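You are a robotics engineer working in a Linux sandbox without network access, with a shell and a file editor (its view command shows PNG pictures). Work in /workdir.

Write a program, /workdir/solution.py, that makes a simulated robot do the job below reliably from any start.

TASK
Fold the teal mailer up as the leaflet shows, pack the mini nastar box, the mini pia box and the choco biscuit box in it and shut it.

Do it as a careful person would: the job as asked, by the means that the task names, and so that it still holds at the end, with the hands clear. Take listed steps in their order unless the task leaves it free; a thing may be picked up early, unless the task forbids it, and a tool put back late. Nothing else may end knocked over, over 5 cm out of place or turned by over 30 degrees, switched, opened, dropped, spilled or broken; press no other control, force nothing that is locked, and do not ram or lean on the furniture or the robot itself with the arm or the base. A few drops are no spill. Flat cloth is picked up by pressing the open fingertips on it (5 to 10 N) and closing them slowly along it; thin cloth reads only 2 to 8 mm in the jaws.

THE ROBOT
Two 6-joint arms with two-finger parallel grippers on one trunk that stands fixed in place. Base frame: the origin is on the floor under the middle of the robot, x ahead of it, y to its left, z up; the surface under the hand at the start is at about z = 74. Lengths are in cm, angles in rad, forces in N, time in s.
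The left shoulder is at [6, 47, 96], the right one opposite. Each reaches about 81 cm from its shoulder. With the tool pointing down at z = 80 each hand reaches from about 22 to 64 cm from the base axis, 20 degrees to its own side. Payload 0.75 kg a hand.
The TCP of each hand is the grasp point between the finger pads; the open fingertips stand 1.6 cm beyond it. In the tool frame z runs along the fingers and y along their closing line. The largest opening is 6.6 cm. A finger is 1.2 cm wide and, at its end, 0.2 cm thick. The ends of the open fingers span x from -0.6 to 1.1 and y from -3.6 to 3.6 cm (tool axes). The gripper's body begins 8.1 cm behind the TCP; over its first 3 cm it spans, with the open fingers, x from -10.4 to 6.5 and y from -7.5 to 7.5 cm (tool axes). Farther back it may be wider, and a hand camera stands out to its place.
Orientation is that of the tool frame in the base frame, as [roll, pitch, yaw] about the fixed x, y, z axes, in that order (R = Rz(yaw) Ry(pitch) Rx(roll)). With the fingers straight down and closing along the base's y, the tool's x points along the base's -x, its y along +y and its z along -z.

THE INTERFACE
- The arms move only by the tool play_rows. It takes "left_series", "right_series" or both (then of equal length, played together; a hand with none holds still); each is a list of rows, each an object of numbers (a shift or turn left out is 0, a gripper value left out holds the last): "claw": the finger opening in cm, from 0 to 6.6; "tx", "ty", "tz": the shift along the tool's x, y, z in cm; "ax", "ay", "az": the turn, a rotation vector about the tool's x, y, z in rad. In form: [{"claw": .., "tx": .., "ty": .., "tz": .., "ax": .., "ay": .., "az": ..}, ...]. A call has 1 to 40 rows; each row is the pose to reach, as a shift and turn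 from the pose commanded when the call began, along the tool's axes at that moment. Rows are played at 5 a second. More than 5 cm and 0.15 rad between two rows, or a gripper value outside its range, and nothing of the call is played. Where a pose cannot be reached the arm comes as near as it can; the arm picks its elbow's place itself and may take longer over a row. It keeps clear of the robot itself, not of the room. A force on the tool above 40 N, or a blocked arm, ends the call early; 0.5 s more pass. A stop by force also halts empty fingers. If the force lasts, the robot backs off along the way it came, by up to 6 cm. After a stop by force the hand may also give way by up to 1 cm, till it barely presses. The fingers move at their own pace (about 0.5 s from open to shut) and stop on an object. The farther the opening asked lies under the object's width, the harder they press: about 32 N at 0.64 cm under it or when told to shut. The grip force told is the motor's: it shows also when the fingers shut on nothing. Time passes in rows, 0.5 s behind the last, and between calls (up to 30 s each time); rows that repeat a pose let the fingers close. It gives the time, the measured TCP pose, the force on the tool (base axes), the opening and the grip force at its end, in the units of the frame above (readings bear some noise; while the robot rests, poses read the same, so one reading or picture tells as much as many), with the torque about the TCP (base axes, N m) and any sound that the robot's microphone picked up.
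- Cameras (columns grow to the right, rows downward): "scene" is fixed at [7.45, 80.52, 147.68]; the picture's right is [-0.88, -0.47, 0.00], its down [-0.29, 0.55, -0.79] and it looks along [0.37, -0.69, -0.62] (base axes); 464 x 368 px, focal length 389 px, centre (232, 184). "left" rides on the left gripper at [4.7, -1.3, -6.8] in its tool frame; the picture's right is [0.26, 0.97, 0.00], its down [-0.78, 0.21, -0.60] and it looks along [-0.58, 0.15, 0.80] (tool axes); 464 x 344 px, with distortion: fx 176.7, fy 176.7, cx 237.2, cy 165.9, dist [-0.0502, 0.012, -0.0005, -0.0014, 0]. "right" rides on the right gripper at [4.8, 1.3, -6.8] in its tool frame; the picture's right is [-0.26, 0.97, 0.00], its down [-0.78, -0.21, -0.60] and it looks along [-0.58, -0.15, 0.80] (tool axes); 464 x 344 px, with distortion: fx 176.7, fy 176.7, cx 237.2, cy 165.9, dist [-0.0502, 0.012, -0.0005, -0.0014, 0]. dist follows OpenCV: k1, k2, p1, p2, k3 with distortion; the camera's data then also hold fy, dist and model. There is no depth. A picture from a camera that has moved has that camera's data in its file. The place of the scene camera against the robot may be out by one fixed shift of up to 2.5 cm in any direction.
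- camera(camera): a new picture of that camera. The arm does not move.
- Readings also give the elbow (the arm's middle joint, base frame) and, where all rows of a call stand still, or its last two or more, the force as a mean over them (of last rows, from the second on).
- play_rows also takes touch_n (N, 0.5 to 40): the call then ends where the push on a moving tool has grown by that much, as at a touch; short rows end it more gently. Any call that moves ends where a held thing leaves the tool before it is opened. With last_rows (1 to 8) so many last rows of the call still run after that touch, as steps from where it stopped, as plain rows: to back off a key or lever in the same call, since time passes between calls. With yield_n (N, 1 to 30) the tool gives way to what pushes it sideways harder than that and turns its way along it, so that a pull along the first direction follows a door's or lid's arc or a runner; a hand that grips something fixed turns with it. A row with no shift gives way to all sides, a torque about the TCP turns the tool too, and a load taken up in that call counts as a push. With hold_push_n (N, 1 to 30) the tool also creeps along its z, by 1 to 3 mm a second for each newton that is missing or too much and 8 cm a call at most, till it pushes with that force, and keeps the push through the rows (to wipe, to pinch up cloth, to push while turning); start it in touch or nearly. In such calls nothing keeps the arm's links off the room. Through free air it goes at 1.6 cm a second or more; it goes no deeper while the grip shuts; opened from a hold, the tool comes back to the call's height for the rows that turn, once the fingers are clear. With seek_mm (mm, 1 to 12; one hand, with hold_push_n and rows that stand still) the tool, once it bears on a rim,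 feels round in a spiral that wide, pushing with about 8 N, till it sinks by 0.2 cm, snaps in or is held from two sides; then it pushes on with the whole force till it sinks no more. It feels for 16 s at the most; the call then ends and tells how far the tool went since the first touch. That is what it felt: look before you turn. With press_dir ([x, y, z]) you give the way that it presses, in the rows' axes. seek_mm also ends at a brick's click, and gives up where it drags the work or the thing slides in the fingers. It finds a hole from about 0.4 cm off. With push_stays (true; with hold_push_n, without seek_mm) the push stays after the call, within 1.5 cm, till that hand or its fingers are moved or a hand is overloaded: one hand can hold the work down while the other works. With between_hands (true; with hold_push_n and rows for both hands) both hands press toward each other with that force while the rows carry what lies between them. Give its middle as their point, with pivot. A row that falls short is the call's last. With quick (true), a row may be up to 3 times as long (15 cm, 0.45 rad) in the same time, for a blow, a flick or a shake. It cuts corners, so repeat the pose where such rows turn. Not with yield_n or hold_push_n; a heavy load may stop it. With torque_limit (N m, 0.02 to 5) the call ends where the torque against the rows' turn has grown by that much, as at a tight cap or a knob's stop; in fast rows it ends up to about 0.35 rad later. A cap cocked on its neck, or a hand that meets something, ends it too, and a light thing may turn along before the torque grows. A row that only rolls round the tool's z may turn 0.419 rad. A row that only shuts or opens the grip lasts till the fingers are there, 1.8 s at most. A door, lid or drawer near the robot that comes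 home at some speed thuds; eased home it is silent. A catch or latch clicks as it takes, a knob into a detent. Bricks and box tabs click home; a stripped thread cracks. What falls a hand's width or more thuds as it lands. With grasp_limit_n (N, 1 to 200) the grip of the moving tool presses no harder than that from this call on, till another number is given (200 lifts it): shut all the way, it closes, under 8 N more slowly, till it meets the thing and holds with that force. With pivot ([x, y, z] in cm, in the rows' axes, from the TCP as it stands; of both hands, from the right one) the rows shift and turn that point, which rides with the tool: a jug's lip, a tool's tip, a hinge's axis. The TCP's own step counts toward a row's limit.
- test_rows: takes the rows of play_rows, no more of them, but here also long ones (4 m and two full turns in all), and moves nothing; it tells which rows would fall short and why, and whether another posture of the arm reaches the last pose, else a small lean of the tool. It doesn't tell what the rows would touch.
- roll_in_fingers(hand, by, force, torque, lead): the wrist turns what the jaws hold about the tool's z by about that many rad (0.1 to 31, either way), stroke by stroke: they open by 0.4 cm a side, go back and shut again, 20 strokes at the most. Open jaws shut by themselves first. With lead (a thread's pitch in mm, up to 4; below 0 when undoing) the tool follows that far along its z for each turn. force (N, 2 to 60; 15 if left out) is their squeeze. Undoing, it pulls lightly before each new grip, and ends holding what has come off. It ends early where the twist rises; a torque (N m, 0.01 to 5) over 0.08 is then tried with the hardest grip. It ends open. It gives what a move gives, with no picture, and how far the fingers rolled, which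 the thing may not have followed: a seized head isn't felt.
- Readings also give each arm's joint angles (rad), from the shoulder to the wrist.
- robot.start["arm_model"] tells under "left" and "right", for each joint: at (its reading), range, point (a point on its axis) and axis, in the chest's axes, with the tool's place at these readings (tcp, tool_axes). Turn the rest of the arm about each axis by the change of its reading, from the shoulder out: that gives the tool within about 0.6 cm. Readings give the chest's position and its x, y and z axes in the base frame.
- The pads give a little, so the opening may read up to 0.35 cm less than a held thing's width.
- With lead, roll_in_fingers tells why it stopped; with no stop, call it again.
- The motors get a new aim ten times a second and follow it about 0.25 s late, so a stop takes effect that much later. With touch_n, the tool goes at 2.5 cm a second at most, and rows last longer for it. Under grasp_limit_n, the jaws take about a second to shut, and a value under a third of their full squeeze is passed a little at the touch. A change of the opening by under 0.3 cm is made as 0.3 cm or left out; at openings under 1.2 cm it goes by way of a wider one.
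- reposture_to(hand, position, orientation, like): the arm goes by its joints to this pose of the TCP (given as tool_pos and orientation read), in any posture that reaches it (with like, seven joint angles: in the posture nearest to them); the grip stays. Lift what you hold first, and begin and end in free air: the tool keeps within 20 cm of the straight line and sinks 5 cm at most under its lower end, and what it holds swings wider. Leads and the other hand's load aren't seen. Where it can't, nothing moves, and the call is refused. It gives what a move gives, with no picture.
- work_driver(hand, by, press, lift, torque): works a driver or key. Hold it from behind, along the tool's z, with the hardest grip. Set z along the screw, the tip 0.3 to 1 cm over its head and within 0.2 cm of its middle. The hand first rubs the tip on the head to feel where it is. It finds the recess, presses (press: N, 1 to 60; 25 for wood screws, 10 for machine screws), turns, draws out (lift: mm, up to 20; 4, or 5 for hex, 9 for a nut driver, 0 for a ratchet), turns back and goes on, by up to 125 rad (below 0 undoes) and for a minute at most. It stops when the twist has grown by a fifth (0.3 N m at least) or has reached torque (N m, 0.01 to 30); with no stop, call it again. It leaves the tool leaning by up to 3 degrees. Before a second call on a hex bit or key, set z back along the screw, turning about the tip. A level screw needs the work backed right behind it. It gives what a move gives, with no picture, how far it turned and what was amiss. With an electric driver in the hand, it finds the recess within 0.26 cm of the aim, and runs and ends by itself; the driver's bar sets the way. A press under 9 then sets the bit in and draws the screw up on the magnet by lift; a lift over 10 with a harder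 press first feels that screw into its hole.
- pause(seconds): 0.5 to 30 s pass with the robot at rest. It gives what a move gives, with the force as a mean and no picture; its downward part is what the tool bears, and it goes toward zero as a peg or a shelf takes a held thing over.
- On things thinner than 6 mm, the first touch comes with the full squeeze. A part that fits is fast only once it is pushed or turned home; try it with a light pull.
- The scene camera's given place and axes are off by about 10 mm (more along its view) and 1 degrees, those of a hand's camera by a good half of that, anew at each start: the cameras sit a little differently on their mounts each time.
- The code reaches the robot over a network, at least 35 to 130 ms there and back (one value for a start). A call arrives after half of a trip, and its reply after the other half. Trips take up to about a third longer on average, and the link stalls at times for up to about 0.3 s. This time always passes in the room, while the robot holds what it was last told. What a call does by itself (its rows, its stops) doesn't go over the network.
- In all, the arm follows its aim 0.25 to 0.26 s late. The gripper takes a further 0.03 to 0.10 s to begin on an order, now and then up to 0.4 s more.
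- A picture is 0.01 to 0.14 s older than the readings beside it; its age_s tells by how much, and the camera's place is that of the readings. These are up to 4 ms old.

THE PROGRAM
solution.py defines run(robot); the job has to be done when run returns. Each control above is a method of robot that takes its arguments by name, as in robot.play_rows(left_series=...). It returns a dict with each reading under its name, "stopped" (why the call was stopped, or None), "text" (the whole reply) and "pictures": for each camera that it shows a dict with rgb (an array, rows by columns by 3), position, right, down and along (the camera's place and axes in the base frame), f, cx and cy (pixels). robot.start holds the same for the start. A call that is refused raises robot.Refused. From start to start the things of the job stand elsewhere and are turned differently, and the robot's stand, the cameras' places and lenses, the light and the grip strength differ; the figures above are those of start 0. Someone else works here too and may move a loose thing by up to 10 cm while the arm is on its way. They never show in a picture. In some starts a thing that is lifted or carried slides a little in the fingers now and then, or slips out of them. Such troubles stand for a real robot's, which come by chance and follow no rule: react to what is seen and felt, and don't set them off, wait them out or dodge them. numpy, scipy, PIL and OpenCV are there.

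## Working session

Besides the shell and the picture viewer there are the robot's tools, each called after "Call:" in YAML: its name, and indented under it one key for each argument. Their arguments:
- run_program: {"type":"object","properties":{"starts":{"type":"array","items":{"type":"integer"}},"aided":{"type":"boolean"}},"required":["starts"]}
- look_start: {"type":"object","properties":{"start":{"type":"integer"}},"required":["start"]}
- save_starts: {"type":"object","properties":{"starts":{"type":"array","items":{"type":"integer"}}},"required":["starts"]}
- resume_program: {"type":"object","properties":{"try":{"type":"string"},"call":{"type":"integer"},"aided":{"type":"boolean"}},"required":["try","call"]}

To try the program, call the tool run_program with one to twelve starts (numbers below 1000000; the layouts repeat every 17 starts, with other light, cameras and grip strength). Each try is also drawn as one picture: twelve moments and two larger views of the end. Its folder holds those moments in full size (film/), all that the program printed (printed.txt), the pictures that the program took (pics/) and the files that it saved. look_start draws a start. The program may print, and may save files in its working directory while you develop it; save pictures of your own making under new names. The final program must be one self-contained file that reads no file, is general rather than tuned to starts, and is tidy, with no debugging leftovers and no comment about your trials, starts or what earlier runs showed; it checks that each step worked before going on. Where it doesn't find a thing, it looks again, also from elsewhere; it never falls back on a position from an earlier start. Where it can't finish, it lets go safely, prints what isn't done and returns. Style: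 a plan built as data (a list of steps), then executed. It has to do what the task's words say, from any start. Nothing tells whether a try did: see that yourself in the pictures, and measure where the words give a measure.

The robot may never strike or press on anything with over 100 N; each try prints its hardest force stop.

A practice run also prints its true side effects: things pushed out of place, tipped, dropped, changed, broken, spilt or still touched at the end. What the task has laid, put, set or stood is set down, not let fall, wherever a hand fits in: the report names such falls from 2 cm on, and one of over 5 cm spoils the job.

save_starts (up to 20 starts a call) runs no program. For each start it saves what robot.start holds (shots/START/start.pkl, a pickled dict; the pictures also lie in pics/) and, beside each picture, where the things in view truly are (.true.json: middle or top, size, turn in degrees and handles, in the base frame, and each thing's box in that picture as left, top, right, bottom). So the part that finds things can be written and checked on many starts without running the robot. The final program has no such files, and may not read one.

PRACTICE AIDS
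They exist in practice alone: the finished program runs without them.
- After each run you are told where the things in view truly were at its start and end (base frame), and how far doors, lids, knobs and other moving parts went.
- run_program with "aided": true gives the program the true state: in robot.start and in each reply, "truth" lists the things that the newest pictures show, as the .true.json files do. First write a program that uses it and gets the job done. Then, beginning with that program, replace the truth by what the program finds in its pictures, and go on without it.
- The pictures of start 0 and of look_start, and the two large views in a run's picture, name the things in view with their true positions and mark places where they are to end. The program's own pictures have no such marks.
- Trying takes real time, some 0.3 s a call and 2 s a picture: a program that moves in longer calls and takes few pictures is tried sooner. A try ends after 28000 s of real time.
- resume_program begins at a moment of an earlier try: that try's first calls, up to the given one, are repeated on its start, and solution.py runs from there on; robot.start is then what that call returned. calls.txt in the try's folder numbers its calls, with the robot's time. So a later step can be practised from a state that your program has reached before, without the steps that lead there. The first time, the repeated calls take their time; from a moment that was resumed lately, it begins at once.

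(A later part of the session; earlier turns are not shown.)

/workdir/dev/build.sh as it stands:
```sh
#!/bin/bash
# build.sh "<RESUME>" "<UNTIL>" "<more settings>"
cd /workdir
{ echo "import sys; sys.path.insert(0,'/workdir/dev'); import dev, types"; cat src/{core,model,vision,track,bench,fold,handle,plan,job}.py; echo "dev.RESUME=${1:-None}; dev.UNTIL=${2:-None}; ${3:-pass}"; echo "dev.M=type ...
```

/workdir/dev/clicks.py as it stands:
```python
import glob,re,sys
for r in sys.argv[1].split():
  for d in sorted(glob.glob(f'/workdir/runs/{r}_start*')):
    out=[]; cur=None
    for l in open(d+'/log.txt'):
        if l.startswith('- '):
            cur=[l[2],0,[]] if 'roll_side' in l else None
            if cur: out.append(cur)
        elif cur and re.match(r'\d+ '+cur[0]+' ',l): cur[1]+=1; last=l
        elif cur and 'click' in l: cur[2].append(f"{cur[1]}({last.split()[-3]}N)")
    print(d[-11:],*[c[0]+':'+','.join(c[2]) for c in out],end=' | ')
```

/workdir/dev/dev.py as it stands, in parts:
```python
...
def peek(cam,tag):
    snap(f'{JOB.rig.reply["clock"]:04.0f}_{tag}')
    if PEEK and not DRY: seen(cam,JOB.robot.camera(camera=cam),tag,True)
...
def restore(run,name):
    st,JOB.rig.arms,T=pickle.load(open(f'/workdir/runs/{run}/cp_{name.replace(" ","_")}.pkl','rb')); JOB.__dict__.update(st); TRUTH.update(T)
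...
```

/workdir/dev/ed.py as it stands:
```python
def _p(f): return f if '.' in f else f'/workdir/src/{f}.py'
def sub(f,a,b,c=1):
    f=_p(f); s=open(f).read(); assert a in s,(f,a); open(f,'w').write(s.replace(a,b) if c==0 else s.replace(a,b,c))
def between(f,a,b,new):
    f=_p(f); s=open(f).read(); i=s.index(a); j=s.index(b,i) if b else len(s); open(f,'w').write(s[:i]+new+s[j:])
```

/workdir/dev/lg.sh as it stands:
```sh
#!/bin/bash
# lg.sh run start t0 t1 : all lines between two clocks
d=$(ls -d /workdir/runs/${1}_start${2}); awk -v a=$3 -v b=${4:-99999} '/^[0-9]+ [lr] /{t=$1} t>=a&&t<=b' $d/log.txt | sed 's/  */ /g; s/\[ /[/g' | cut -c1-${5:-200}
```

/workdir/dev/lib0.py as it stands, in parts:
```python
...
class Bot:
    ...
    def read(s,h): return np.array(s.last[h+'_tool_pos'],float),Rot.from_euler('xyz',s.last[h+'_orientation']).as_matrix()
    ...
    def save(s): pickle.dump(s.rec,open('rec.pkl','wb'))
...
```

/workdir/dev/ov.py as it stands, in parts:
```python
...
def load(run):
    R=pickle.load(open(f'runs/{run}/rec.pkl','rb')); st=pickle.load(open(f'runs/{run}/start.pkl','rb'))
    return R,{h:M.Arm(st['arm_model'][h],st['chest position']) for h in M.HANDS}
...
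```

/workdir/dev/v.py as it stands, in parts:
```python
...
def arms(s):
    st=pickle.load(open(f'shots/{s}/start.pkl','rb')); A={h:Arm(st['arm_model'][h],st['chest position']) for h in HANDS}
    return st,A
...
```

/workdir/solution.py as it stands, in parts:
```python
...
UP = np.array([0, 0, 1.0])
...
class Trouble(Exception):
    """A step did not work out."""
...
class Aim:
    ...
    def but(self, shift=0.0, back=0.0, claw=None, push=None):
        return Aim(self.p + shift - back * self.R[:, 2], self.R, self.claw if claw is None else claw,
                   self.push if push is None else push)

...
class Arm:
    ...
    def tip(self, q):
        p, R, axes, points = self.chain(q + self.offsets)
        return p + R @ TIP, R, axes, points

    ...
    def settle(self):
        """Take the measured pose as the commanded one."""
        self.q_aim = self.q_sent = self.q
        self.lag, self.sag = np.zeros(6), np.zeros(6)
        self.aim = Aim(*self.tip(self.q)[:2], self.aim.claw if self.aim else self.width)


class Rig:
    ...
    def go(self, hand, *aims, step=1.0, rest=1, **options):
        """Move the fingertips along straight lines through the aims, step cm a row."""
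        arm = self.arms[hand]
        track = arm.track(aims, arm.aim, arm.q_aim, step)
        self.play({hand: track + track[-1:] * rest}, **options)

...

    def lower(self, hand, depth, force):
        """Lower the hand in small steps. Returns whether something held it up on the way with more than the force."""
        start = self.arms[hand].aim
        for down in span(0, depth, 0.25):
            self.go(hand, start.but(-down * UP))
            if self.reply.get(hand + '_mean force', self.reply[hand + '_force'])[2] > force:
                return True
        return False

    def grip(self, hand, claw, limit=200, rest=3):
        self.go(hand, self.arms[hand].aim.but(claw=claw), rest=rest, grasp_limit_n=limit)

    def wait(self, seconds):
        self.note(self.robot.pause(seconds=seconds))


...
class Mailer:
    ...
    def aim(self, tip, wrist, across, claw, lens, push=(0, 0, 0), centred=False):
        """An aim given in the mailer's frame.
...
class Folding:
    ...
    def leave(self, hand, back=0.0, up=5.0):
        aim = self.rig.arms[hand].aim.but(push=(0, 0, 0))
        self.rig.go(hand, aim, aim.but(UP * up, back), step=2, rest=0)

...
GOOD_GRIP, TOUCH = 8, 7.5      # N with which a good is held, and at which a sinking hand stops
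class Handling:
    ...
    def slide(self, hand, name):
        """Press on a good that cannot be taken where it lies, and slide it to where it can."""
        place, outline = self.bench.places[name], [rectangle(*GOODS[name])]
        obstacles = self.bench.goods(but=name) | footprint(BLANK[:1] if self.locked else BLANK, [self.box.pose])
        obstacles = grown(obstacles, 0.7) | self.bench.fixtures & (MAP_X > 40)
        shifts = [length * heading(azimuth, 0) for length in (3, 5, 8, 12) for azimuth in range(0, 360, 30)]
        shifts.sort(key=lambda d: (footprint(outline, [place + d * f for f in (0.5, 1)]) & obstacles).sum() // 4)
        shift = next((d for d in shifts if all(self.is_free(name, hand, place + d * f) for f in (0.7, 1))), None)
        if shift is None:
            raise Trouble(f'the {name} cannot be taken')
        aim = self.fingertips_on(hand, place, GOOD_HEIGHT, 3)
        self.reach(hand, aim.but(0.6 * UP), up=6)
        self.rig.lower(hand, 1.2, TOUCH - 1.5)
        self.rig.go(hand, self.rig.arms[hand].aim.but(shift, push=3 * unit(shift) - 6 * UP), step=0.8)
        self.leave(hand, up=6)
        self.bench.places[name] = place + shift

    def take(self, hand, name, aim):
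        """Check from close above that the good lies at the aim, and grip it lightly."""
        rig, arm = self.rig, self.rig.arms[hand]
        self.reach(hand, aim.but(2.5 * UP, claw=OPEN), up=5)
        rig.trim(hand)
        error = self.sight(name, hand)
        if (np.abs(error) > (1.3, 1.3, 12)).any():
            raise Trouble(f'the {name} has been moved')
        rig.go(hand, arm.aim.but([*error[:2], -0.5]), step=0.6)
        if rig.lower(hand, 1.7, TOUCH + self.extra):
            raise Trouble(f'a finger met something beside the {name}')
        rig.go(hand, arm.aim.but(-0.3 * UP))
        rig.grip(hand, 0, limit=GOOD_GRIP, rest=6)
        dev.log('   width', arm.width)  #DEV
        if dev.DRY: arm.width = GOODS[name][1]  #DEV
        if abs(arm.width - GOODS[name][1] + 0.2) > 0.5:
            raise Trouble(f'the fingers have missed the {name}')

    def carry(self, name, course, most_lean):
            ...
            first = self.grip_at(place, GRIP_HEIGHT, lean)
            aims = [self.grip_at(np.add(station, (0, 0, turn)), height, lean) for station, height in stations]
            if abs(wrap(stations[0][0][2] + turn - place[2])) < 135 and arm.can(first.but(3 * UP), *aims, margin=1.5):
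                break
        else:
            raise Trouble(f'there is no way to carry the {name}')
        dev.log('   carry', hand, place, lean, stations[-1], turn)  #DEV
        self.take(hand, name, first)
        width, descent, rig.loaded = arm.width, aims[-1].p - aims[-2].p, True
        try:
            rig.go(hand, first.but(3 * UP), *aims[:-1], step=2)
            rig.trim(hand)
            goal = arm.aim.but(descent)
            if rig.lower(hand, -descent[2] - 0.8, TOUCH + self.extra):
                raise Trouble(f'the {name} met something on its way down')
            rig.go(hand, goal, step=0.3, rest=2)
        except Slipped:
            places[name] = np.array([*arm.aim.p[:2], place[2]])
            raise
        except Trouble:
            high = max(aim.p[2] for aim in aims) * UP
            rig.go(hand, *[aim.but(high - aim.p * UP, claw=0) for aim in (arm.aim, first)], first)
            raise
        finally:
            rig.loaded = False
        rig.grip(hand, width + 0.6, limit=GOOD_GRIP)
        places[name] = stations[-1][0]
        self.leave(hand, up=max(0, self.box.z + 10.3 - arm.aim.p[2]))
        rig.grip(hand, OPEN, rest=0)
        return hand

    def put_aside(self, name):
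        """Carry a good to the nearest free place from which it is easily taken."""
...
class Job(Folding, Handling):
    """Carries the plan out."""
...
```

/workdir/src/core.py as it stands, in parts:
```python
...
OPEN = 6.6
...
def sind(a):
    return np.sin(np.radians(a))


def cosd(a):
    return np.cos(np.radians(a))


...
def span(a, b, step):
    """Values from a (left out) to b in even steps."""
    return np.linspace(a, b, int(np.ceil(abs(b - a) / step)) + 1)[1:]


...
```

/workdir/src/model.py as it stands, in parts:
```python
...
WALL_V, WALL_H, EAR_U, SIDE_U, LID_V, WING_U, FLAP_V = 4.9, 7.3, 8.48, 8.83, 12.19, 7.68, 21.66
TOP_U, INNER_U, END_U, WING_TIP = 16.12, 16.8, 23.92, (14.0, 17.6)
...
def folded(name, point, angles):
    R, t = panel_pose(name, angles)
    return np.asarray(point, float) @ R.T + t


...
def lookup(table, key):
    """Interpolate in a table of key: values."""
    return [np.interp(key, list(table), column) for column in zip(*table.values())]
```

```bash
cd /workdir; sed -n '424,450p' runs/061_start62/calls.txt | cut -c1-200; awk '/roll_side/{n++} n==1' runs/061_start62/log.txt | cut -c1-120 | head -34; echo; awk '/roll_side/{n++} n==1' runs/062_start62/log.txt | sed -E 's/ (l[a-z]+|front|back|lid)=-?[0-9.]+//g'| cut -c1-160 | head -14
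```

```text
424 933.7 s play_rows
425 935.5 s play_rows
426 937.0 s play_rows
427 939.2 s play_rows
428 941.5 s play_rows
429 942.8 s play_rows
430 944.8 s play_rows
431 947.5 s play_rows
432 949.9 s play_rows
433 951.3 s play_rows
434 953.2 s play_rows
435 956.6 s play_rows
436 959.5 s play_rows
437 960.9 s play_rows
438 961.8 s play_rows
439 963.4 s play_rows
440 965.1 s play_rows
441 966.7 s play_rows
442 969.6 s play_rows
443 972.2 s play_rows
444 975.4 s play_rows
445 975.4 s camera
446 979.5 s play_rows
447 981.4 s play_rows
448 984.6 s play_rows
449 986.7 s play_rows
450 988.5 s play_rows
- left roll_side 
816 l [-22.7 -0.4 11.6] e 0.03 0.29 0.25 F -2 1 -4 w 4.87 
817 l [-22.7 -0.4 8.6] e -0.07 -0.21 -0.07 F 0 1 3 w 4.87 
821 l [-6.7 -0.4 8.6] e -0.31 0.58 -0.16 F -7 -3 2 w 4.87 
825 l [-7.7 -0.4 1.8] e 0.11 0.88 0.73 F 0 1 1 w 2.54 STOP stopped in row 13 (left hand): the held thing left the tool; 
    ['stopped in row 13 (left hand): the held thing left the tool; the commanded pose is now the measured one']
826 r [3.1 -5.1 5.1] e 0.41 0.07 -0.34 F 0 3 17 w 0.19 
827 l [-7.7 -0.4 1.8] e 0.20 0.89 0.70 F -1 0 7 w 2.56 
828 l [-8.5 -0.4 1.8] e 0.14 0.87 0.64 F 5 4 2 w 0.84 
830 l [-8.5 -0.4 1.8] e 0.14 0.87 0.64 F 5 3 2 w 0.9 
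832 l [-8.5 -0.4 1.3] e -0.02 0.04 -0.86 F 5 2 6 w 0.97 
    ['heard: click']
834 l [-8.5 -0.4 1.3] e -0.01 0.06 -0.82 F 6 2 1 w 0.94 
835 l [-8.5 -0.4 1.3] e -0.21 0.28 -0.81 F 5 3 -2 w 3.04 
837 l [-8.5 -0.4 9.8] e -0.19 0.51 -0.37 F 1 -0 -4 w 3.04 
838 l [-8.2 -0.4 9.1] e -0.14 0.58 -0.22 F -8 -6 1 w 0.0 
842 l [-8.2 -0.4 7.6] e -0.07 0.63 -0.01 F 0 -0 21 w 0.0 
844 l [-8.2 -0.4 12.6] e -0.12 0.56 -0.48 F 0 0 -4 w 0.0 
847 l [-21.0 -3.0 15.0] e -0.04 -0.24 -0.22 F 2 6 -3 w 6.59 
  see 0.64 299 front=88 back=93 lid=-42 rfe=93 rbe=90 rw=4 [ 38.5  -2.9 -88.1] [0.8 0.4 0.8] !back=88 !lid=-38
== roll the right side wall over the ears at 847.4
- right pry right inner (23.92, -2) (1, 0) (0, -1) 1 {'right top': 14, 'right inner': 46} 2.2 
852 r [3.0 -5.7 5.1] e 0.30 -0.12 -0.31 F 3 -2 -0 w 0.19 
853 r [3.0 -5.7 5.1] e 0.18 -0.32 -0.32 F 2 -1 0 w 3.99 
854 r [3.0 -5.7 10.0] e -0.15 -0.36 0.02 F 0 -1 -5 w 3.99 
859 r [21.0 -3.0 15.0] e -0.37 -0.02 0.48 F -2 6 -3 w 6.57 
  see 0.61 398 front=89 back=91 lid=-40 rfe=93 rbe=91 [ 37.9  -3.  -89.6] [ 0.3  0.3 -0.7]
864 l [-3.5 -5.0 11.1] e -0.06 0.13 -0.07 F -5 -4 1 w 3.99 
865 l [-3.5 -5.0 5.1] e 0.12 -0.01 -0.11 F 0 1 4 w 3.99 
867 l [-3.5 -5.0 5.1] e 0.06 0.04 -0.19 F 3 3 4 w 0.19 
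869 l [-3.5 -5.0 5.1] e 0.13 -0.05 -0.19 F 1 -1 15 w 0.19 
  see 0.87 385 front=87 back=89 lid=-39 rfe=93 rbe=92 [ 38.   -3.  -89.5] [0.1 0.3 0.2]
871 r [21.8 -3.1 6.6] e -0.01 0.05 -0.03 F 4 -4 1 w 6.57 
873 r [21.8 -3.1 1.6] e -0.10 0.05 0.01 F -1 1 3 w 6.57 

- right roll_side 
== roll at 921.3
924 r [22.7 -0.4 11.6] e -0.15 0.09 0.06 F 1 1 -5 w 4.87 
925 r [22.7 -0.4 8.6] e 0.10 -0.12 -0.12 F -1 1 3 w 4.87 
929 r [6.7 -0.4 8.6] e 0.59 0.62 -0.05 F 7 -4 2 w 4.87 
932 r [7.7 -0.4 1.8] e 0.08 0.92 1.00 F 11 -6 13 w 2.44 
935 r [8.5 -0.4 1.8] e 0.05 0.85 0.98 F -1 1 6 w 0.84 
  peek r squeezed rbe=89.5 rfe=89.5 ri=106.7 ro=89.9 rt=73.4 [ 38.   -3.2 -89.2] 
936 r [8.5 -0.4 1.8] e 0.02 0.84 0.99 F -1 2 5 w 0.92 
938 r [8.5 -0.4 1.3] e 0.08 0.10 -0.67 F -6 4 6 w 0.97 
    ['heard: click']
  peek r pressed rbe=89.4 rfe=89.4 ri=97.5 ro=89.7 rt=82.9 [ 37.9  -3.2 -89.3] 
940 r [8.5 -0.4 1.3] e 0.11 -0.07 -0.76 F 1 -3 -2 w 0.94 
942 r [8.5 -0.4 1.3] e 0.30 0.10 -0.75 F 1 -1 -1 w 3.04 
```

```bash
cd /workdir; dev/lg.sh 061 62 922 1040 130 | grep -v "stopped in row.*\]$"; grep -n -E ' (92[0-9]|93[0-5])\.' runs/061_start62/calls.txt; python3 dev/clicks.py "056 057 058 059 061"
```

```text
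922 r [21.0 -3.0 15.0] e 0.05 0.06 0.08 F -2 6 -2 w 6.57 
 see 0.79 387 front=89 back=88 lid=-38 lw=3 rfe=93 rbe=92 ro=48 rt=6 ri=14 [38. -2.7 -89.2] [0.1 -0.4 0. ] !rt=2 !ri=19
- right roll_side 
925 r [22.7 -0.4 11.6] e 0.02 0.10 0.11 F 1 -0 -5 w 4.87 
927 r [22.7 -0.4 8.6] e 0.31 -0.30 -0.21 F -0 2 4 w 4.87 
931 r [6.7 -0.4 8.6] e 0.31 0.51 -0.06 F 5 -2 2 w 4.87 
934 r [7.7 -0.4 1.8] e -0.00 0.85 0.49 F 7 -4 7 w 2.6 
936 r [8.5 -0.4 1.8] e 0.06 0.73 0.18 F -8 7 -3 w 0.82 
937 r [8.5 -0.4 1.8] e 0.10 0.65 0.17 F -4 4 -4 w 0.9 
939 r [8.5 -0.4 1.3] e 0.14 0.15 -0.78 F -5 3 7 w 0.94 
942 r [8.5 -0.4 0.8] e 0.18 0.09 -0.47 F 1 -2 1 w 1.55 
943 r [8.5 -0.4 1.8] e 0.00 0.35 -0.31 F -0 2 2 w 1.55 
945 r [8.5 -0.4 1.8] e 0.11 0.26 -0.35 F 3 -3 1 w 0.88 
948 r [8.5 -0.4 1.3] e 0.18 0.18 -0.87 F -5 3 13 w 0.9 
950 r [8.5 -0.4 0.8] e 0.30 0.05 -0.61 F 1 -2 2 w 1.62 
951 r [8.5 -0.4 1.8] e 0.12 0.09 -0.26 F 1 -2 2 w 1.62 
953 r [8.5 -0.4 1.8] e 0.10 0.16 -0.24 F 2 -3 2 w 0.84 
957 r [8.5 -0.4 1.3] e 0.14 0.23 0.05 F 1 -2 34 w 0.84 
960 r [8.5 -0.4 0.8] e 0.38 -0.03 -0.54 F 3 -3 3 w 1.53 
961 r [8.5 -0.4 1.8] e -0.02 0.22 -0.19 F 1 -2 4 w 1.55 
962 r [8.5 -0.4 1.8] e -0.02 0.22 -0.19 F 1 -2 3 w 1.55 
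963 r [8.5 -0.4 1.8] e -0.08 0.28 -0.18 F -0 -1 3 w 2.96 
965 r [8.5 -0.4 10.3] e 0.03 0.44 0.06 F -0 1 -4 w 2.96 
967 r [8.1 -0.4 9.1] e 0.09 0.31 0.04 F 6 -6 1 w 0.0 
970 r [8.1 -0.4 7.6] e 0.22 0.47 -0.03 F 1 -1 24 w 0.0 
972 r [8.1 -0.4 12.6] e 0.22 0.30 -0.23 F 0 0 -5 w 0.0 
975 r [21.0 -3.0 15.0] e 0.14 0.13 -0.14 F -2 6 -2 w 6.59 
 see 0.57 334 front=86 back=89 lid=-37 lw=3 rfe=93 rbe=92 ro=49 rt=16 ri=90 [37.9 -3. -90. ] [0.1 -0.6 0. ] !rfe=89 !rt=36 !ri=71
- right roll_side 1
980 r [16.9 -2.0 10.4] e -0.09 -0.02 0.29 F 1 2 3 w 6.59 
981 r [11.3 -0.6 6.5] e 0.07 0.14 -0.23 F 3 -3 4 w 6.59 
985 r [6.3 -0.4 5.6] e 0.26 -0.30 -0.38 F 7 -5 1 w 5.5 
987 r [7.7 -0.4 1.8] e -0.05 -0.15 -0.05 F 7 -3 2 w 2.54 
988 r [8.5 -0.4 1.8] e -0.19 -0.07 -0.14 F -10 7 -5 w 0.82 
990 r [8.5 -0.4 1.8] e -0.19 -0.14 -0.19 F -9 6 -5 w 0.9 
992 r [8.5 -0.4 1.3] e -0.13 -0.42 -0.73 F -8 4 7 w 0.94 
994 r [8.5 -0.4 0.8] e 0.15 -0.65 -0.62 F -0 -2 0 w 1.43 
996 r [8.5 -0.4 1.8] e -0.01 -0.51 -0.29 F -3 1 2 w 1.41 
998 r [8.5 -0.4 1.8] e -0.13 -0.59 -0.29 F -2 -0 1 w 0.9 
1001 r [8.5 -0.4 1.3] e -0.06 -0.83 -1.07 F -7 3 11 w 0.92 
1003 r [8.5 -0.4 0.8] e 0.10 -0.71 -0.57 F -0 -2 1 w 1.57 
1005 r [8.5 -0.4 1.8] e 0.04 -0.48 -0.30 F 1 -3 2 w 1.57 
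1007 r [8.5 -0.4 1.8] e -0.03 -0.54 -0.30 F -0 -2 1 w 0.86 
1010 r [8.5 -0.4 1.3] e -0.02 -0.57 -0.65 F -4 2 25 w 0.86 
1013 r [8.5 -0.4 0.8] e 0.27 -0.76 -0.62 F -1 -1 6 w 1.57 
1015 r [8.5 -0.4 1.8] e -0.02 -0.61 -0.22 F -2 1 3 w 1.62 
1016 r [8.5 -0.4 1.8] e -0.02 -0.61 -0.22 F -2 1 3 w 1.62 
1017 r [8.5 -0.4 1.8] e 0.07 -0.50 -0.24 F -0 -1 2 w 3.02 
1019 r [8.5 -0.4 10.3] e -0.06 -0.30 -0.30 F -1 -1 -4 w 3.0 
1020 r [8.2 -0.4 9.1] e 0.04 -0.39 -0.25 F 6 -6 1 w 0.0 
1023 r [8.2 -0.4 7.6] e 0.01 -0.26 -0.09 F 5 -4 25 w 0.0 
1026 r [8.2 -0.4 12.6] e -0.10 -0.34 -0.35 F 0 0 -4 w 0.0 
1029 r [21.0 -3.0 15.0] e -0.32 -0.07 -0.01 F -3 5 -2 w 6.59 
 see 0.75 334 front=85 back=89 lid=-37 rfe=94 rbe=92 ro=50 rt=16 ri=91 [37.8 -3. -90.5] [0. -0.6 0.2] !front=90 !rfe=89 !rt=37 !ri
- right roll_side 2
1033 r [16.7 -2.0 10.6] e -0.12 -0.25 0.17 F 1 2 3 w 6.59 
1035 r [11.2 -0.6 6.6] e 0.19 0.25 -0.10 F 1 -3 4 w 6.59 
1038 r [6.3 -0.4 5.6] e 0.25 -0.18 -0.22 F 8 -4 2 w 5.5 
1040 r [7.7 -0.4 1.8] e 0.15 -0.07 0.01 F 7 -3 3 w 2.5 
418:418 920.0 s play_rows
419:419 922.5 s play_rows
420:420 922.6 s camera
421:421 925.4 s play_rows
422:422 926.6 s play_rows
423:423 930.6 s play_rows
424:424 933.7 s play_rows
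425:425 935.5 s play_rows
056_start24 l:12(13N) r:8(6N) r: r: | 056_start30 l:8(27N) r:7(27N) | 056_start35 l:7(5N) r:7(5N) | 056_start45 l:8(6N) r:7(6N) r: r: | 057_start36 l:7(6N) r:7(5N) | 057_start37 l:7(24N) r:7(5N) | 057_start38 l:8(6N) r:7(6N) | 057_start39 l:7(7N) r:7(6N) | 057_start40 l:7(5N) r:7(7N) | 057_start42 l:8(25N) r:12(15N) | 058_start34 l:7(6N) r:7(5N) | 058_start43 l:7(5N) r:7(5N) | 058_start44 | 058_start46 l:7(5N) r:7(5N) | 058_start48 l:7(7N) r:8(6N) | 058_start49 l:7(29N) r:8(6N) | 058_start50 | 058_start53 l:7(6N) r:7(5N) | 059_start52 l:7(24N) r:7(6N) | 059_start58 l:13(16N) r:16(20N) | 059_start61 l:7(6N) r:7(6N) | 059_start64 l:16(21N) r:12(14N) | 059_start65 l:7(isN) r:7(5N) | 059_start66 l:7(6N) r:16(19N) | 059_start67 l:10(2N) r:7(5N) | 059_start70 l:16(21N) r:12(11N) | 061_start55 l:8(8N) r:12(24N) | 061_start56 l:16(37N) r:7(6N) | 061_start57 l:7(6N) r:12(14N) | 061_start59 l:13(2N) r:7(6N) | 061_start62 l:8(6N) r: r: r: r: r: r: r: r: | 061_start75 | 
```

```bash
cd /workdir; cat > /tmp/e.py <<'E'
exec(open('/workdir/dev/ed.py').read())
between('core','    def lower(self','    def grip(self','''    def lower(self, hand, height, force):
        """Lower the fingertips in small steps to the height, unless that takes more than the force. Returns the way left."""
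        arm, held_up = self.arms[hand], False
        while True:
            left = arm.tip(arm.q)[0][2] - height
            if held_up or left < 0.12 or arm.aim.p[2] < height - 0.8:
                return left
            self.go(hand, arm.aim.but(-min(left, 0.25) * UP))
            held_up = self.reply.get(hand + '_mean force', self.reply[hand + '_force'])[2] > force

''')
sub('handle','self.rig.lower(hand, 1.2, TOUCH - 1.5)','self.rig.lower(hand, aim.p[2] - 0.6, TOUCH - 2)')
sub('handle','''        if rig.lower(hand, 1.7, TOUCH + self.extra):
            raise Trouble(f'a finger met something beside the {name}')
        rig.go(hand, arm.aim.but(-0.3 * UP))
''','''        if rig.lower(hand, aim.p[2], TOUCH + self.extra) > 0.3:
            raise Trouble(f'a finger met something beside the {name}')
''')
sub('handle','''width, descent, rig.loaded = arm.width, aims[-1].p - aims[-2].p, True''','''width, rig.loaded = arm.width, True''')
sub('handle','''            goal = arm.aim.but(descent)
            if rig.lower(hand, -descent[2] - 0.8, TOUCH + self.extra):
                raise Trouble(f'the {name} met something on its way down')
            rig.go(hand, goal, step=0.3, rest=2)
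''','''            if rig.lower(hand, aims[-1].p[2], TOUCH + self.extra) > 0.8:
                raise Trouble(f'the {name} met something on its way down')
''')
sub('handle','''        places[name] = stations[-1][0]
        self.leave(hand, up=max(0, self.box.z + 10.3 - arm.aim.p[2]))
''','''        places[name] = stations[-1][0]
        self.leave(hand, up=1.3)
        for claw in (4.3, width + 0.6):     # this frees fingers that are wedged between the box's walls
            rig.grip(hand, claw, limit=GOOD_GRIP)
        self.leave(hand, up=max(0, self.box.z + 10.3 - arm.aim.p[2]))
''')
E
python3 /tmp/e.py
cat > dev/exp.sh <<'E'
#!/bin/bash
# exp.sh RUN_dir checkpoint file : solution.py that restores the checkpoint, settles and runs file's experiment(job)
cd /workdir; dev/build.sh None None "dev.PEEK=True; dev.DEC=1"
cat $3 >> solution.py
cat >> solution.py <<P

def run(robot):
    job = Job(robot); dev.restore('$1', '$2'); job.rig.wait(0.5)
    try: experiment(job)
    finally: dev.save()
P
E
chmod +x dev/exp.sh
cat > /tmp/x.py <<'E'
def experiment(job):
    rig,box,hand=job.rig,job.box,'right'; arm=rig.arms[hand]; arm.settle(); aim=arm.aim.but(claw=0)
    dev.peek(hand,'squeezed')
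    for squeeze in (4,8,13):
        rig.go(hand, aim, rest=4, grasp_limit_n=squeeze); dev.peek(hand,'light')
        rig.go(hand, aim.but(-0.5 * UP, push=-(4 + 2 * squeeze) * UP), rest=4)
        dev.peek(hand, 'pulled'); dev.peek('left', 'pulled')
        rig.go(hand, aim.but(-UP, claw=1.5), rest=2); dev.peek(hand,'open')
        rig.go(hand, aim.but(0.6 * UP, claw=1.5), aim.but(claw=1.5))
E
dev/exp.sh 062_start62 roll /tmp/x.py
```

```text
(no output)
```

Call:
resume_program:
  try: "061_start62"
  call: 425
  aided: true

```text
start 62: the program ran to its end; ended at 963 s after 26 calls; force stops 0; side effects: post box front is still touched; post box right inner is still touched; post box left roll is still touched; picture: runs/063_start62/film.png
truly, at the start (base frame, cm): teal mailer middle [34.3, -12.2, 74.1], turned -89.0 degrees; mini nastar box middle [23.0, 33.0, 74.8], turned 139.0 degrees; teal mailer inside top [34.7, -12.2, 74.3], turned -89.0 degrees; mini pia box middle [38.1, -44.8, 74.8], turned -52.0 degrees; choco biscuit box middle [47.6, -32.3, 74.8], turned 16.0 degrees; teal mailer right inner wall middle [34.6, -32.6, 74.1], turned to 0.0 degrees (shut 90.0, open 0.0); teal mailer right wall top middle [34.5, -28.7, 74.1], turned to 0.0 degrees (shut 90.0, open 0.0); teal mailer left front ear middle [25.8, -1.7, 74.1], turned to -0.0 degrees (shut 90.0, open 0.0); teal mailer left outer wall middle [34.2, 0.3, 74.1], turned to -0.0 degrees (shut 90.0, open 0.0); teal mailer left wall top middle [34.1, 4.3, 74.1], turned to 0.0 degrees (shut 90.0, open 0.0); teal mailer left inner wall middle [34.1, 8.2, 74.1], turned to 0.0 degrees (shut 90.0, open 0.0); teal mailer right outer wall middle [34.5, -24.7, 74.1],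 turned to -0.0 degrees (shut 90.0, open 0.0); teal mailer right back ear middle [42.8, -22.7, 74.1], turned to 0.0 degrees (shut 90.0, open 0.0); teal mailer left back ear middle [42.6, -1.4, 74.1], turned to 0.0 degrees (shut 90.0, open 0.0); teal mailer right lid wing middle [51.3, -22.4, 74.1], turned to 0.0 degrees (shut 90.0, open 0.0); teal mailer front wall middle [25.8, -12.3, 74.1], turned to -0.0 degrees (shut 90.0, open 0.0)
truly, at the end (base frame, cm): teal mailer middle [37.8, -3.2, 74.2], turned -90.0 degrees; mini nastar box middle [28.2, 33.7, 74.8], turned 180.0 degrees; teal mailer inside top [38.2, -3.2, 74.3], turned -90.0 degrees; mini pia box middle [37.7, -48.5, 74.8], turned 1.0 degrees; choco biscuit box middle [60.0, -36.5, 74.8], turned 0.0 degrees; teal mailer right outer wall middle [37.8, -12.0, 77.8], turned to 90.2 degrees (shut 90.0, open 0.0); teal mailer right inner wall middle [37.8, -11.1, 78.3], turned to 119.6 degrees (shut 90.0, open 0.0); teal mailer right front ear middle [35.0, -11.7, 77.7], turned to 89.7 degrees (shut 90.0, open 0.0); teal mailer right wall top middle [37.8, -11.7, 81.7], turned to 54.9 degrees (shut 90.0, open 0.0); teal mailer front wall middle [32.9, -3.2, 77.8], turned to 89.6 degrees (shut 90.0, open 0.0); teal mailer left inner wall middle [37.8, 4.9, 77.8], turned to 84.7 degrees (shut 90.0, open 0.0); teal mailer left wall top middle [37.8, 5.3, 81.4], turned to 94.7 degrees (shut 90.0, open 0.0); teal mailer left outer wall middle [37.8, 5.7, 77.8], turned to 89.6 degrees (shut 90.0, open 0.0); teal mailer back wall middle [42.8, -3.2, 77.8], turned to 88.9 degrees (shut 90.0, open 0.0); teal mailer right lid wing middle [45.7, -13.6, 85.1], turned to 1.2 degrees (shut 90.0, open 0.0); teal mailer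 lid middle [45.8, -3.2, 85.1], turned to -37.9 degrees (shut 90.0, open 0.0)
truly, parts that move: teal mailer right inner wall turns from 90 (shut) to 0 (open) degrees: 0 at the start, 0 to 133 on the way, 119.6 at the end; teal mailer right wall top turns from 90 (shut) to 0 (open) degrees: 0 at the start, 0 to 63.4 on the way, 54.9 at the end; teal mailer left front ear turns from 90 (shut) to 0 (open) degrees: -0 at the start, -0 to 89.4 on the way, 89.4 at the end; teal mailer left outer wall turns from 90 (shut) to 0 (open) degrees: -0 at the start, -0 to 89.6 on the way, 89.6 at the end; teal mailer left wall top turns from 90 (shut) to 0 (open) degrees: 0 at the start, 0 to 94.8 on the way, 94.7 at the end; teal mailer left inner wall turns from 90 (shut) to 0 (open) degrees: 0 at the start, 0 to 84.7 on the way, 84.7 at the end; teal mailer right outer wall turns from 90 (shut) to 0 (open) degrees: -0 at the start, -0 to 90.4 on the way, 90.2 at the end; teal mailer right back ear turns from 90 (shut) to 0 (open) degrees: 0 at the start, 0 to 91.4 on the way, 90 at the end
```

```bash
cd /workdir; sed -E 's/ (l[a-z]+|lid|rw)=-?[0-9.]+//g' runs/063_start62/log.txt | cut -c1-140; cat > /tmp/v.py <<'E'
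import pickle,cv2,numpy as np
R=pickle.load(open('/workdir/runs/063_start62/rec.pkl','rb'))
cv2.imwrite('/workdir/m.png',np.hstack([R[i]['pic']['rgb'][...,::-1] for i in (6,7)]))
E
python3 /tmp/v.py
```

```text
  peek r squeezed back=88.8 front=89.7 rbe=89.9 rfe=89.9 ri=121.4 ro=90.4 rt=58.2 [ 37.9  -3.1 -89.8] 
938 r [8.4 0.3 2.0] e 0.05 -0.10 -0.02 F -5 4 -4 w 0.9 
  peek r light back=88.8 front=89.7 rbe=89.9 rfe=89.9 ri=119.8 ro=90.3 rt=59.8 [ 37.8  -3.2 -89.9] 
940 r [8.4 0.3 1.5] e 0.10 -0.37 -0.56 F -5 3 7 w 0.94 
  peek r pulled back=88.8 front=89.7 rbe=90.0 rfe=90.0 ri=119.0 ro=90.3 rt=60.6 [ 37.8  -3.2 -90. ] 
  peek l pulled back=88.8 front=89.7 rfe=90.0 ri=119.0 ro=90.3 rt=60.6 [ 37.8  -3.2 -90. ] 
943 r [8.4 0.3 1.0] e 0.15 -0.58 -0.26 F 2 -3 0 w 1.41 
  peek r open back=88.8 front=89.7 rfe=90.0 ri=120.9 ro=90.4 rt=57.3 [ 37.8  -3.2 -90. ] 
944 r [8.4 0.3 2.0] e -0.11 -0.26 0.04 F -0 -0 2 w 1.39 
946 r [8.4 0.3 2.0] e 0.01 -0.19 0.04 F 1 -1 4 w 0.99 
  peek r light back=88.8 front=89.7 rfe=90.0 ri=120.9 ro=90.4 rt=57.5 [ 37.8  -3.2 -90. ] 
949 r [8.4 0.3 1.5] e 0.12 -0.79 -1.12 F -7 5 7 w 0.86 
  peek r pulled back=88.8 front=89.7 rfe=89.9 ri=118.9 ro=90.3 rt=60.8 [ 37.8  -3.2 -90. ] 
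  peek l pulled back=88.8 front=89.7 rfe=89.9 ri=118.9 ro=90.3 rt=60.8 [ 37.8  -3.2 -90. ] 
952 r [8.4 0.3 1.0] e 0.15 -0.86 -0.68 F 2 -2 -1 w 1.6 
  peek r open back=88.8 front=89.7 rfe=89.9 ri=119.4 ro=90.3 rt=58.5 [ 37.8  -3.2 -90. ] 
953 r [8.4 0.3 2.0] e -0.17 -0.66 0.02 F 2 -3 3 w 1.6 
955 r [8.4 0.3 2.0] e 0.10 -0.63 -0.09 F 3 -4 4 w 0.84 
  peek r light back=88.9 front=89.7 rfe=89.9 ri=120.8 ro=90.4 rt=58.8 [ 37.8  -3.2 -90. ] 
958 r [8.4 0.3 1.5] e 0.11 -0.54 -0.02 F 1 -1 29 w 0.84 
  peek r pulled back=88.9 front=89.7 rfe=89.8 ri=116.5 ro=90.2 rt=63.3 [ 37.8  -3.2 -90. ] 
  peek l pulled back=88.9 front=89.7 rfe=89.8 ri=116.4 ro=90.2 rt=63.4 [ 37.8  -3.2 -90. ] 
962 r [8.4 0.3 1.0] e 0.24 -0.79 -0.69 F 1 -2 -2 w 1.57 
  peek r open back=88.9 front=89.7 rfe=89.7 ri=116.9 ro=90.2 rt=61.4 [ 37.8  -3.2 -90. ] 
963 r [8.4 0.3 2.0] e -0.07 -0.51 -0.00 F 1 -2 2 w 1.55 
```

View /workdir/m.png

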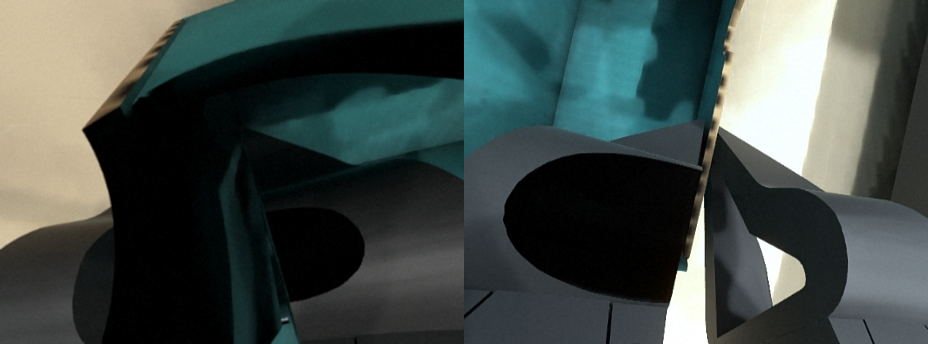

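```bash
cd /workdir; cat > /tmp/x.py <<'E'
def experiment(job):
    rig,box,hand=job.rig,job.box,'right'; arm=rig.arms[hand]; self=job; s=1
    outer, top, inner = (f'{hand} {part}' for part in ('outer', 'top', 'inner')); v=-0.4
    def on(angle, wall=90, out=0.0):
        reach, tilt = lookup({72: (4.3, 20), 110: (4.9, 14), 150: (5.7, 3), 165: (6.0, -2), 180: (5.8, 2)}, angle)
        point, angles = (s * (INNER_U + reach), v, 0), {outer: wall, top: angle / 2, inner: angle / 2}
        claw = (SIDE_U + 0.15 - s * folded(inner, point, {**angles, outer: 90})[0]) / cosd(tilt)
        tilt += 90 - wall
        across, wrist = (s * cosd(tilt), 0, -sind(tilt)), (s * sind(tilt), -sind(12), cosd(tilt))
        return box.aim(folded(inner, point, angles) + [s * out, 0, 0], wrist, across, min(claw, OPEN), (0, -1, 0))
    self.reach(hand, on(72, out=16), up=3)
    for o in (8,6,5,4,3,2,1,0):
        rig.go(hand,on(72,out=o),rest=0); dev.peek(hand,f'out{o}')
    for a in span(72,165,10):
        rig.go(hand,on(a),rest=0); dev.peek(hand,f'a{a:.0f}')
    aim = on(180).but(0.2 * UP, claw=0)
    for c in (2,1.5,0):
        rig.go(hand,aim.but(box.R@[-max(0,c-.9)/2,0,0],claw=c)); dev.peek(hand,f'c{c}')
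E
dev/exp.sh 062_start62 roll /tmp/x.py
```

```text
(no output)
```

Call:
resume_program:
  try: "062_start62"
  call: 423
  aided: true

```text
start 62: the program ran to its end; ended at 949 s after 45 calls; force stops 0; side effects: post box front is still touched; post box right side is still touched; post box right inner is still touched; post box left roll is still touched; picture: runs/064_start62/film.png
truly, at the start (base frame, cm): teal mailer middle [34.3, -12.2, 74.1], turned -89.0 degrees; mini nastar box middle [23.0, 33.0, 74.8], turned 139.0 degrees; teal mailer inside top [34.7, -12.2, 74.3], turned -89.0 degrees; mini pia box middle [38.1, -44.8, 74.8], turned -52.0 degrees; choco biscuit box middle [47.6, -32.3, 74.8], turned 16.0 degrees; teal mailer right inner wall middle [34.6, -32.6, 74.1], turned to 0.0 degrees (shut 90.0, open 0.0); teal mailer right wall top middle [34.5, -28.7, 74.1], turned to 0.0 degrees (shut 90.0, open 0.0); teal mailer left front ear middle [25.8, -1.7, 74.1], turned to -0.0 degrees (shut 90.0, open 0.0); teal mailer left outer wall middle [34.2, 0.3, 74.1], turned to -0.0 degrees (shut 90.0, open 0.0); teal mailer left wall top middle [34.1, 4.3, 74.1], turned to 0.0 degrees (shut 90.0, open 0.0); teal mailer left inner wall middle [34.1, 8.2, 74.1], turned to 0.0 degrees (shut 90.0, open 0.0); teal mailer right outer wall middle [34.5, -24.7, 74.1], turned to -0.0 degrees (shut 90.0, open 0.0); teal mailer right back ear middle [42.8, -22.7, 74.1], turned to 0.0 degrees (shut 90.0, open 0.0); teal mailer left back ear middle [42.6, -1.4, 74.1], turned to 0.0 degrees (shut 90.0, open 0.0); teal mailer right lid wing middle [51.3, -22.4, 74.1], turned to 0.0 degrees (shut 90.0, open 0.0); teal mailer front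 wall middle [25.8, -12.3, 74.1], turned to -0.0 degrees (shut 90.0, open 0.0)
truly, at the end (base frame, cm): teal mailer middle [38.1, -3.1, 74.1], turned -89.0 degrees; mini nastar box middle [28.2, 33.7, 74.8], turned 180.0 degrees; teal mailer inside top [38.5, -3.1, 74.3], turned -89.0 degrees; mini pia box middle [37.7, -48.5, 74.8], turned 1.0 degrees; choco biscuit box middle [60.0, -36.5, 74.8], turned 0.0 degrees; teal mailer right outer wall middle [38.3, -11.9, 77.8], turned to 90.4 degrees (shut 90.0, open 0.0); teal mailer right inner wall middle [38.3, -11.3, 78.2], turned to 122.3 degrees (shut 90.0, open 0.0); teal mailer right front ear middle [35.5, -11.6, 77.7], turned to 89.9 degrees (shut 90.0, open 0.0); teal mailer right back ear middle [41.1, -11.5, 77.7], turned to 89.9 degrees (shut 90.0, open 0.0); teal mailer right wall top middle [38.3, -11.6, 81.6], turned to 57.3 degrees (shut 90.0, open 0.0); teal mailer front wall middle [33.1, -3.2, 77.8], turned to 89.3 degrees (shut 90.0, open 0.0); teal mailer left wall top middle [37.9, 5.4, 81.4], turned to 94.9 degrees (shut 90.0, open 0.0); teal mailer left inner wall middle [37.9, 5.1, 77.8], turned to 84.6 degrees (shut 90.0, open 0.0); teal mailer left outer wall middle [37.9, 5.8, 77.8], turned to 89.6 degrees (shut 90.0, open 0.0); teal mailer back wall middle [43.1, -3.0, 77.8], turned to 88.7 degrees (shut 90.0, open 0.0); teal mailer right lid wing middle [46.2, -13.3, 85.1], turned to 1.2 degrees (shut 90.0, open 0.0)
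truly, parts that move: teal mailer right inner wall turns from 90 (shut) to 0 (open) degrees: 0 at the start, 0 to 123.6 on the way, 122.3 at the end; teal mailer right wall top turns from 90 (shut) to 0 (open) degrees: 0 at the start, 0 to 57.3 on the way, 57.3 at the end; teal mailer left front ear turns from 90 (shut) to 0 (open) degrees: -0 at the start, -0 to 89.4 on the way, 89.4 at the end; teal mailer left outer wall turns from 90 (shut) to 0 (open) degrees: -0 at the start, -0 to 89.6 on the way, 89.6 at the end; teal mailer left wall top turns from 90 (shut) to 0 (open) degrees: 0 at the start, 0 to 95 on the way, 94.9 at the end; teal mailer left inner wall turns from 90 (shut) to 0 (open) degrees: 0 at the start, 0 to 84.6 on the way, 84.6 at the end; teal mailer right outer wall turns from 90 (shut) to 0 (open) degrees: -0 at the start, -0 to 90.4 on the way, 90.4 at the end; teal mailer right back ear turns from 90 (shut) to 0 (open) degrees: 0 at the start, 0 to 91.4 on the way, 89.9 at the end
```

```bash
cd /workdir; cat > dev/rl.sh <<'E'
#!/bin/bash
d=$(ls -d /workdir/runs/${1:-}* | tail -1); sed -E 's/ (l[fb]e|lid|[lr]w|front|back|r[fb]e|'${2:-l[ito]}')=-?[0-9.]+//g; s/ \[ ?[0-9. -]*\] $//' $d/log.txt | grep -v "stopped in row.*\]$" | awk '/peek/{printf "  ||%s\n", substr($0,10); p=0; next} {if(p) print ""; printf "%s", substr($0,1,75); p=1} END{print ""}'
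E
chmod +x dev/rl.sh; dev/rl.sh
```

```text
924 r [22.7 -0.4 11.6] e -0.09 0.12 0.07 F 1 -1 -4 w 4.87 
926 r [22.7 -0.4 8.6] e -0.03 -0.07 -0.12 F -2 -0 2 w 4.87 
928 r [14.7 -0.4 8.6] e 0.19 0.06 0.04 F 5 -4 1 w 4.87   ||out8 ri=22.3 ro=66.9 rt=2.0
929 r [12.7 -0.4 8.6] e 0.14 0.15 0.11 F 6 -4 1 w 4.87   ||out6 ri=22.9 ro=77.5 rt=2.4
929 r [11.7 -0.4 8.6] e 0.31 0.10 0.00 F 5 -3 2 w 4.87   ||out5 ri=22.9 ro=83.4 rt=2.4
930 r [10.7 -0.4 8.6] e 0.26 0.19 -0.01 F 6 -4 0 w 4.87   ||out4 ri=22.9 ro=89.7 rt=2.4
931 r [9.7 -0.4 8.6] e 0.65 0.22 -0.25 F 9 -5 2 w 4.83   ||out3 ri=32.1 ro=90.4 rt=10.2
932 r [8.7 -0.4 8.6] e 0.72 0.45 -0.05 F 9 -4 2 w 4.85   ||out2 ri=40.7 ro=90.4 rt=15.0
933 r [7.7 -0.4 8.6] e 0.66 0.52 0.06 F 9 -4 3 w 4.85   ||out1 ri=43.7 ro=90.4 rt=20.2
933 r [6.7 -0.4 8.6] e 0.59 0.51 -0.03 F 7 -4 2 w 4.85   ||out0 ri=46.7 ro=90.4 rt=24.4
935 r [6.5 -0.4 7.9] e 0.47 0.50 0.03 F 8 -4 3 w 5.25   ||a81 ri=50.7 ro=90.4 rt=29.3
936 r [6.4 -0.4 7.2] e 0.38 0.54 0.06 F 7 -4 2 w 5.54   ||a91 ri=54.5 ro=90.4 rt=35.5
937 r [6.3 -0.4 6.5] e 0.20 0.52 0.11 F 7 -3 3 w 5.54   ||a100 ri=58.6 ro=90.4 rt=40.3
938 r [6.3 -0.4 5.7] e 0.16 0.45 0.18 F 6 -4 3 w 5.54   ||a109 ri=62.3 ro=90.4 rt=45.0
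939 r [6.3 -0.4 5.0] e 0.12 0.53 0.21 F 5 -4 3 w 5.25   ||a118 ri=67.6 ro=90.4 rt=49.3
940 r [6.5 -0.4 4.2] e 0.06 0.44 0.28 F 6 -3 4 w 4.98   ||a128 ri=74.5 ro=90.4 rt=51.8
942 r [6.7 -0.4 3.5] e 0.07 0.51 0.20 F 6 -3 4 w 4.47   ||a137 ri=83.4 ro=90.4 rt=53.9
943 r [7.0 -0.4 2.9] e 0.20 0.51 0.22 F 3 -2 3 w 4.14   ||a146 ri=92.3 ro=87.4 rt=53.0
944 r [7.3 -0.4 2.3] e 0.14 0.59 0.12 F 8 -4 4 w 3.15   ||a156 ri=105.1 ro=89.9 rt=51.8
945 r [7.7 -0.4 1.8] e 0.02 0.55 0.08 F 5 -4 3 w 2.56   ||a165 ri=113.7 ro=89.4 rt=50.5
947 r [7.9 -0.4 1.8] e 0.01 0.27 -0.12 F -7 5 -6 w 2.1   ||c2 ri=120.6 ro=90.0 rt=48.5
948 r [8.2 -0.4 1.8] e -0.02 0.21 -0.16 F -6 4 -4 w 1.36   ||c1.5 ri=123.6 ro=90.4 rt=50.9
949 r [8.5 -0.4 1.8] e -0.08 0.24 -0.22 F -9 6 1 w 0.82   ||c0 ri=122.3 ro=90.4 rt=57.2
```

```bash
cd /workdir; cat > /tmp/x.py <<'E'
def experiment(job):
    rig,box,hand=job.rig,job.box,'right'; arm=rig.arms[hand]; self=job; s=1
    outer, top, inner = (f'{hand} {part}' for part in ('outer', 'top', 'inner')); v=-0.4
    def on(angle, wall=90, out=0.0):
        reach, tilt, slack, inward, down = lookup({66: (1.7, 24, 1.2, 4, 0), 100: (2.2, 24, 1, 6, 8), 125: (2.7, 20, 0.3, 3, 9), 150: (3.4, 8, 0, 0, 7), 165: (4.5, 0, 0, 0, 5), 174: (5.8, 0, 0, 0, 4), 180: (5.8, 2, 0, 0, 0)}, angle)
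        point, angles = (s * (INNER_U + reach), v, 0), {outer: wall, top: min(angle * 0.7, 90), inner: angle - min(angle * 0.7, 90)}
        claw = (SIDE_U + 0.15 + slack - s * folded(inner, point, {**angles, outer: 90})[0]) / cosd(tilt)
        tilt += 90 - wall
        across, wrist = (s * cosd(tilt), 0, -sind(tilt)), (s * sind(tilt), -sind(12), cosd(tilt))
        return box.aim(folded(inner, point, angles) + [s * out, 0, 0], wrist, across, min(claw, OPEN), (0, -1, 0), (-s*inward*(out==0),0,-down))
    self.reach(hand, on(66, out=14), up=3)
    for o in (5,2,1,0):
        rig.go(hand,on(66,out=o),rest=0); dev.peek(hand,f'out{o}')
    for a in [*span(66,165,11),170,174]:
        rig.go(hand,on(a),rest=0); dev.peek(hand,f'a{a:.0f}')
    aim = on(180).but(claw=0)
    rig.go(hand,aim,rest=4,grasp_limit_n=4); dev.peek(hand,'light')
    rig.go(hand,aim,rest=4,grasp_limit_n=200); dev.peek(hand,'hard')
E
dev/exp.sh 062_start62 roll /tmp/x.py
```

```text
(no output)
```

Call:
resume_program:
  try: "062_start62"
  call: 423
  aided: true

```text
start 62: the program ran to its end; ended at 948 s after 37 calls; force stops 0; side effects: post box front is still touched; post box right side is still touched; post box right inner is still touched; post box left roll is still touched; picture: runs/065_start62/film.png
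truly, at the start (base frame, cm): teal mailer middle [34.3, -12.2, 74.1], turned -89.0 degrees; mini nastar box middle [23.0, 33.0, 74.8], turned 139.0 degrees; teal mailer inside top [34.7, -12.2, 74.3], turned -89.0 degrees; mini pia box middle [38.1, -44.8, 74.8], turned -52.0 degrees; choco biscuit box middle [47.6, -32.3, 74.8], turned 16.0 degrees; teal mailer right inner wall middle [34.6, -32.6, 74.1], turned to 0.0 degrees (shut 90.0, open 0.0); teal mailer right wall top middle [34.5, -28.7, 74.1], turned to 0.0 degrees (shut 90.0, open 0.0); teal mailer left front ear middle [25.8, -1.7, 74.1], turned to -0.0 degrees (shut 90.0, open 0.0); teal mailer left outer wall middle [34.2, 0.3, 74.1], turned to -0.0 degrees (shut 90.0, open 0.0); teal mailer left wall top middle [34.1, 4.3, 74.1], turned to 0.0 degrees (shut 90.0, open 0.0); teal mailer left inner wall middle [34.1, 8.2, 74.1], turned to 0.0 degrees (shut 90.0, open 0.0); teal mailer right outer wall middle [34.5, -24.7, 74.1], turned to -0.0 degrees (shut 90.0, open 0.0); teal mailer right back ear middle [42.8, -22.7, 74.1], turned to 0.0 degrees (shut 90.0, open 0.0); teal mailer left back ear middle [42.6, -1.4, 74.1], turned to 0.0 degrees (shut 90.0, open 0.0); teal mailer right lid wing middle [51.3, -22.4, 74.1], turned to 0.0 degrees (shut 90.0, open 0.0); teal mailer front wall middle [25.8, -12.3, 74.1], turned to -0.0 degrees (shut 90.0, open 0.0)
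truly, at the end (base frame, cm): teal mailer middle [38.0, -3.2, 74.1], turned -89.0 degrees; mini nastar box middle [28.2, 33.7, 74.8], turned 180.0 degrees; teal mailer inside top [38.4, -3.2, 74.3], turned -89.0 degrees; mini pia box middle [37.7, -48.5, 74.8], turned 1.0 degrees; choco biscuit box middle [60.0, -36.5, 74.8], turned 0.0 degrees; teal mailer right inner wall middle [38.1, -10.6, 78.0], turned to 80.9 degrees (shut 90.0, open 0.0); teal mailer right outer wall middle [38.1, -12.1, 77.8], turned to 89.2 degrees (shut 90.0, open 0.0); teal mailer right front ear middle [35.3, -11.8, 77.7], turned to 89.4 degrees (shut 90.0, open 0.0); teal mailer right wall top middle [38.1, -11.8, 81.5], turned to 86.0 degrees (shut 90.0, open 0.0); teal mailer left front ear middle [35.1, 5.2, 77.7], turned to 89.4 degrees (shut 90.0, open 0.0); teal mailer front wall middle [33.0, -3.3, 77.8], turned to 89.3 degrees (shut 90.0, open 0.0); teal mailer left wall top middle [37.9, 5.3, 81.4], turned to 95.0 degrees (shut 90.0, open 0.0); teal mailer left inner wall middle [37.9, 4.9, 77.8], turned to 84.5 degrees (shut 90.0, open 0.0); teal mailer left outer wall middle [37.9, 5.6, 77.8], turned to 89.6 degrees (shut 90.0, open 0.0); teal mailer back wall middle [43.0, -3.2, 77.8], turned to 88.7 degrees (shut 90.0, open 0.0); teal mailer right lid wing middle [46.1, -13.5, 85.1], turned to 1.2 degrees (shut 90.0, open 0.0)
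truly, parts that move: teal mailer right inner wall turns from 90 (shut) to 0 (open) degrees: 0 at the start, 0 to 80.9 on the way, 80.9 at the end; teal mailer right wall top turns from 90 (shut) to 0 (open) degrees: 0 at the start, 0 to 98.2 on the way, 86 at the end; teal mailer left front ear turns from 90 (shut) to 0 (open) degrees: -0 at the start, -0 to 89.4 on the way, 89.4 at the end; teal mailer left outer wall turns from 90 (shut) to 0 (open) degrees: -0 at the start, -0 to 89.6 on the way, 89.6 at the end; teal mailer left wall top turns from 90 (shut) to 0 (open) degrees: 0 at the start, 0 to 95 on the way, 95 at the end; teal mailer left inner wall turns from 90 (shut) to 0 (open) degrees: 0 at the start, 0 to 84.5 on the way, 84.5 at the end; teal mailer right outer wall turns from 90 (shut) to 0 (open) degrees: -0 at the start, -0 to 90.4 on the way, 89.2 at the end; teal mailer right back ear turns from 90 (shut) to 0 (open) degrees: 0 at the start, 0 to 91.6 on the way, 89.4 at the end
```

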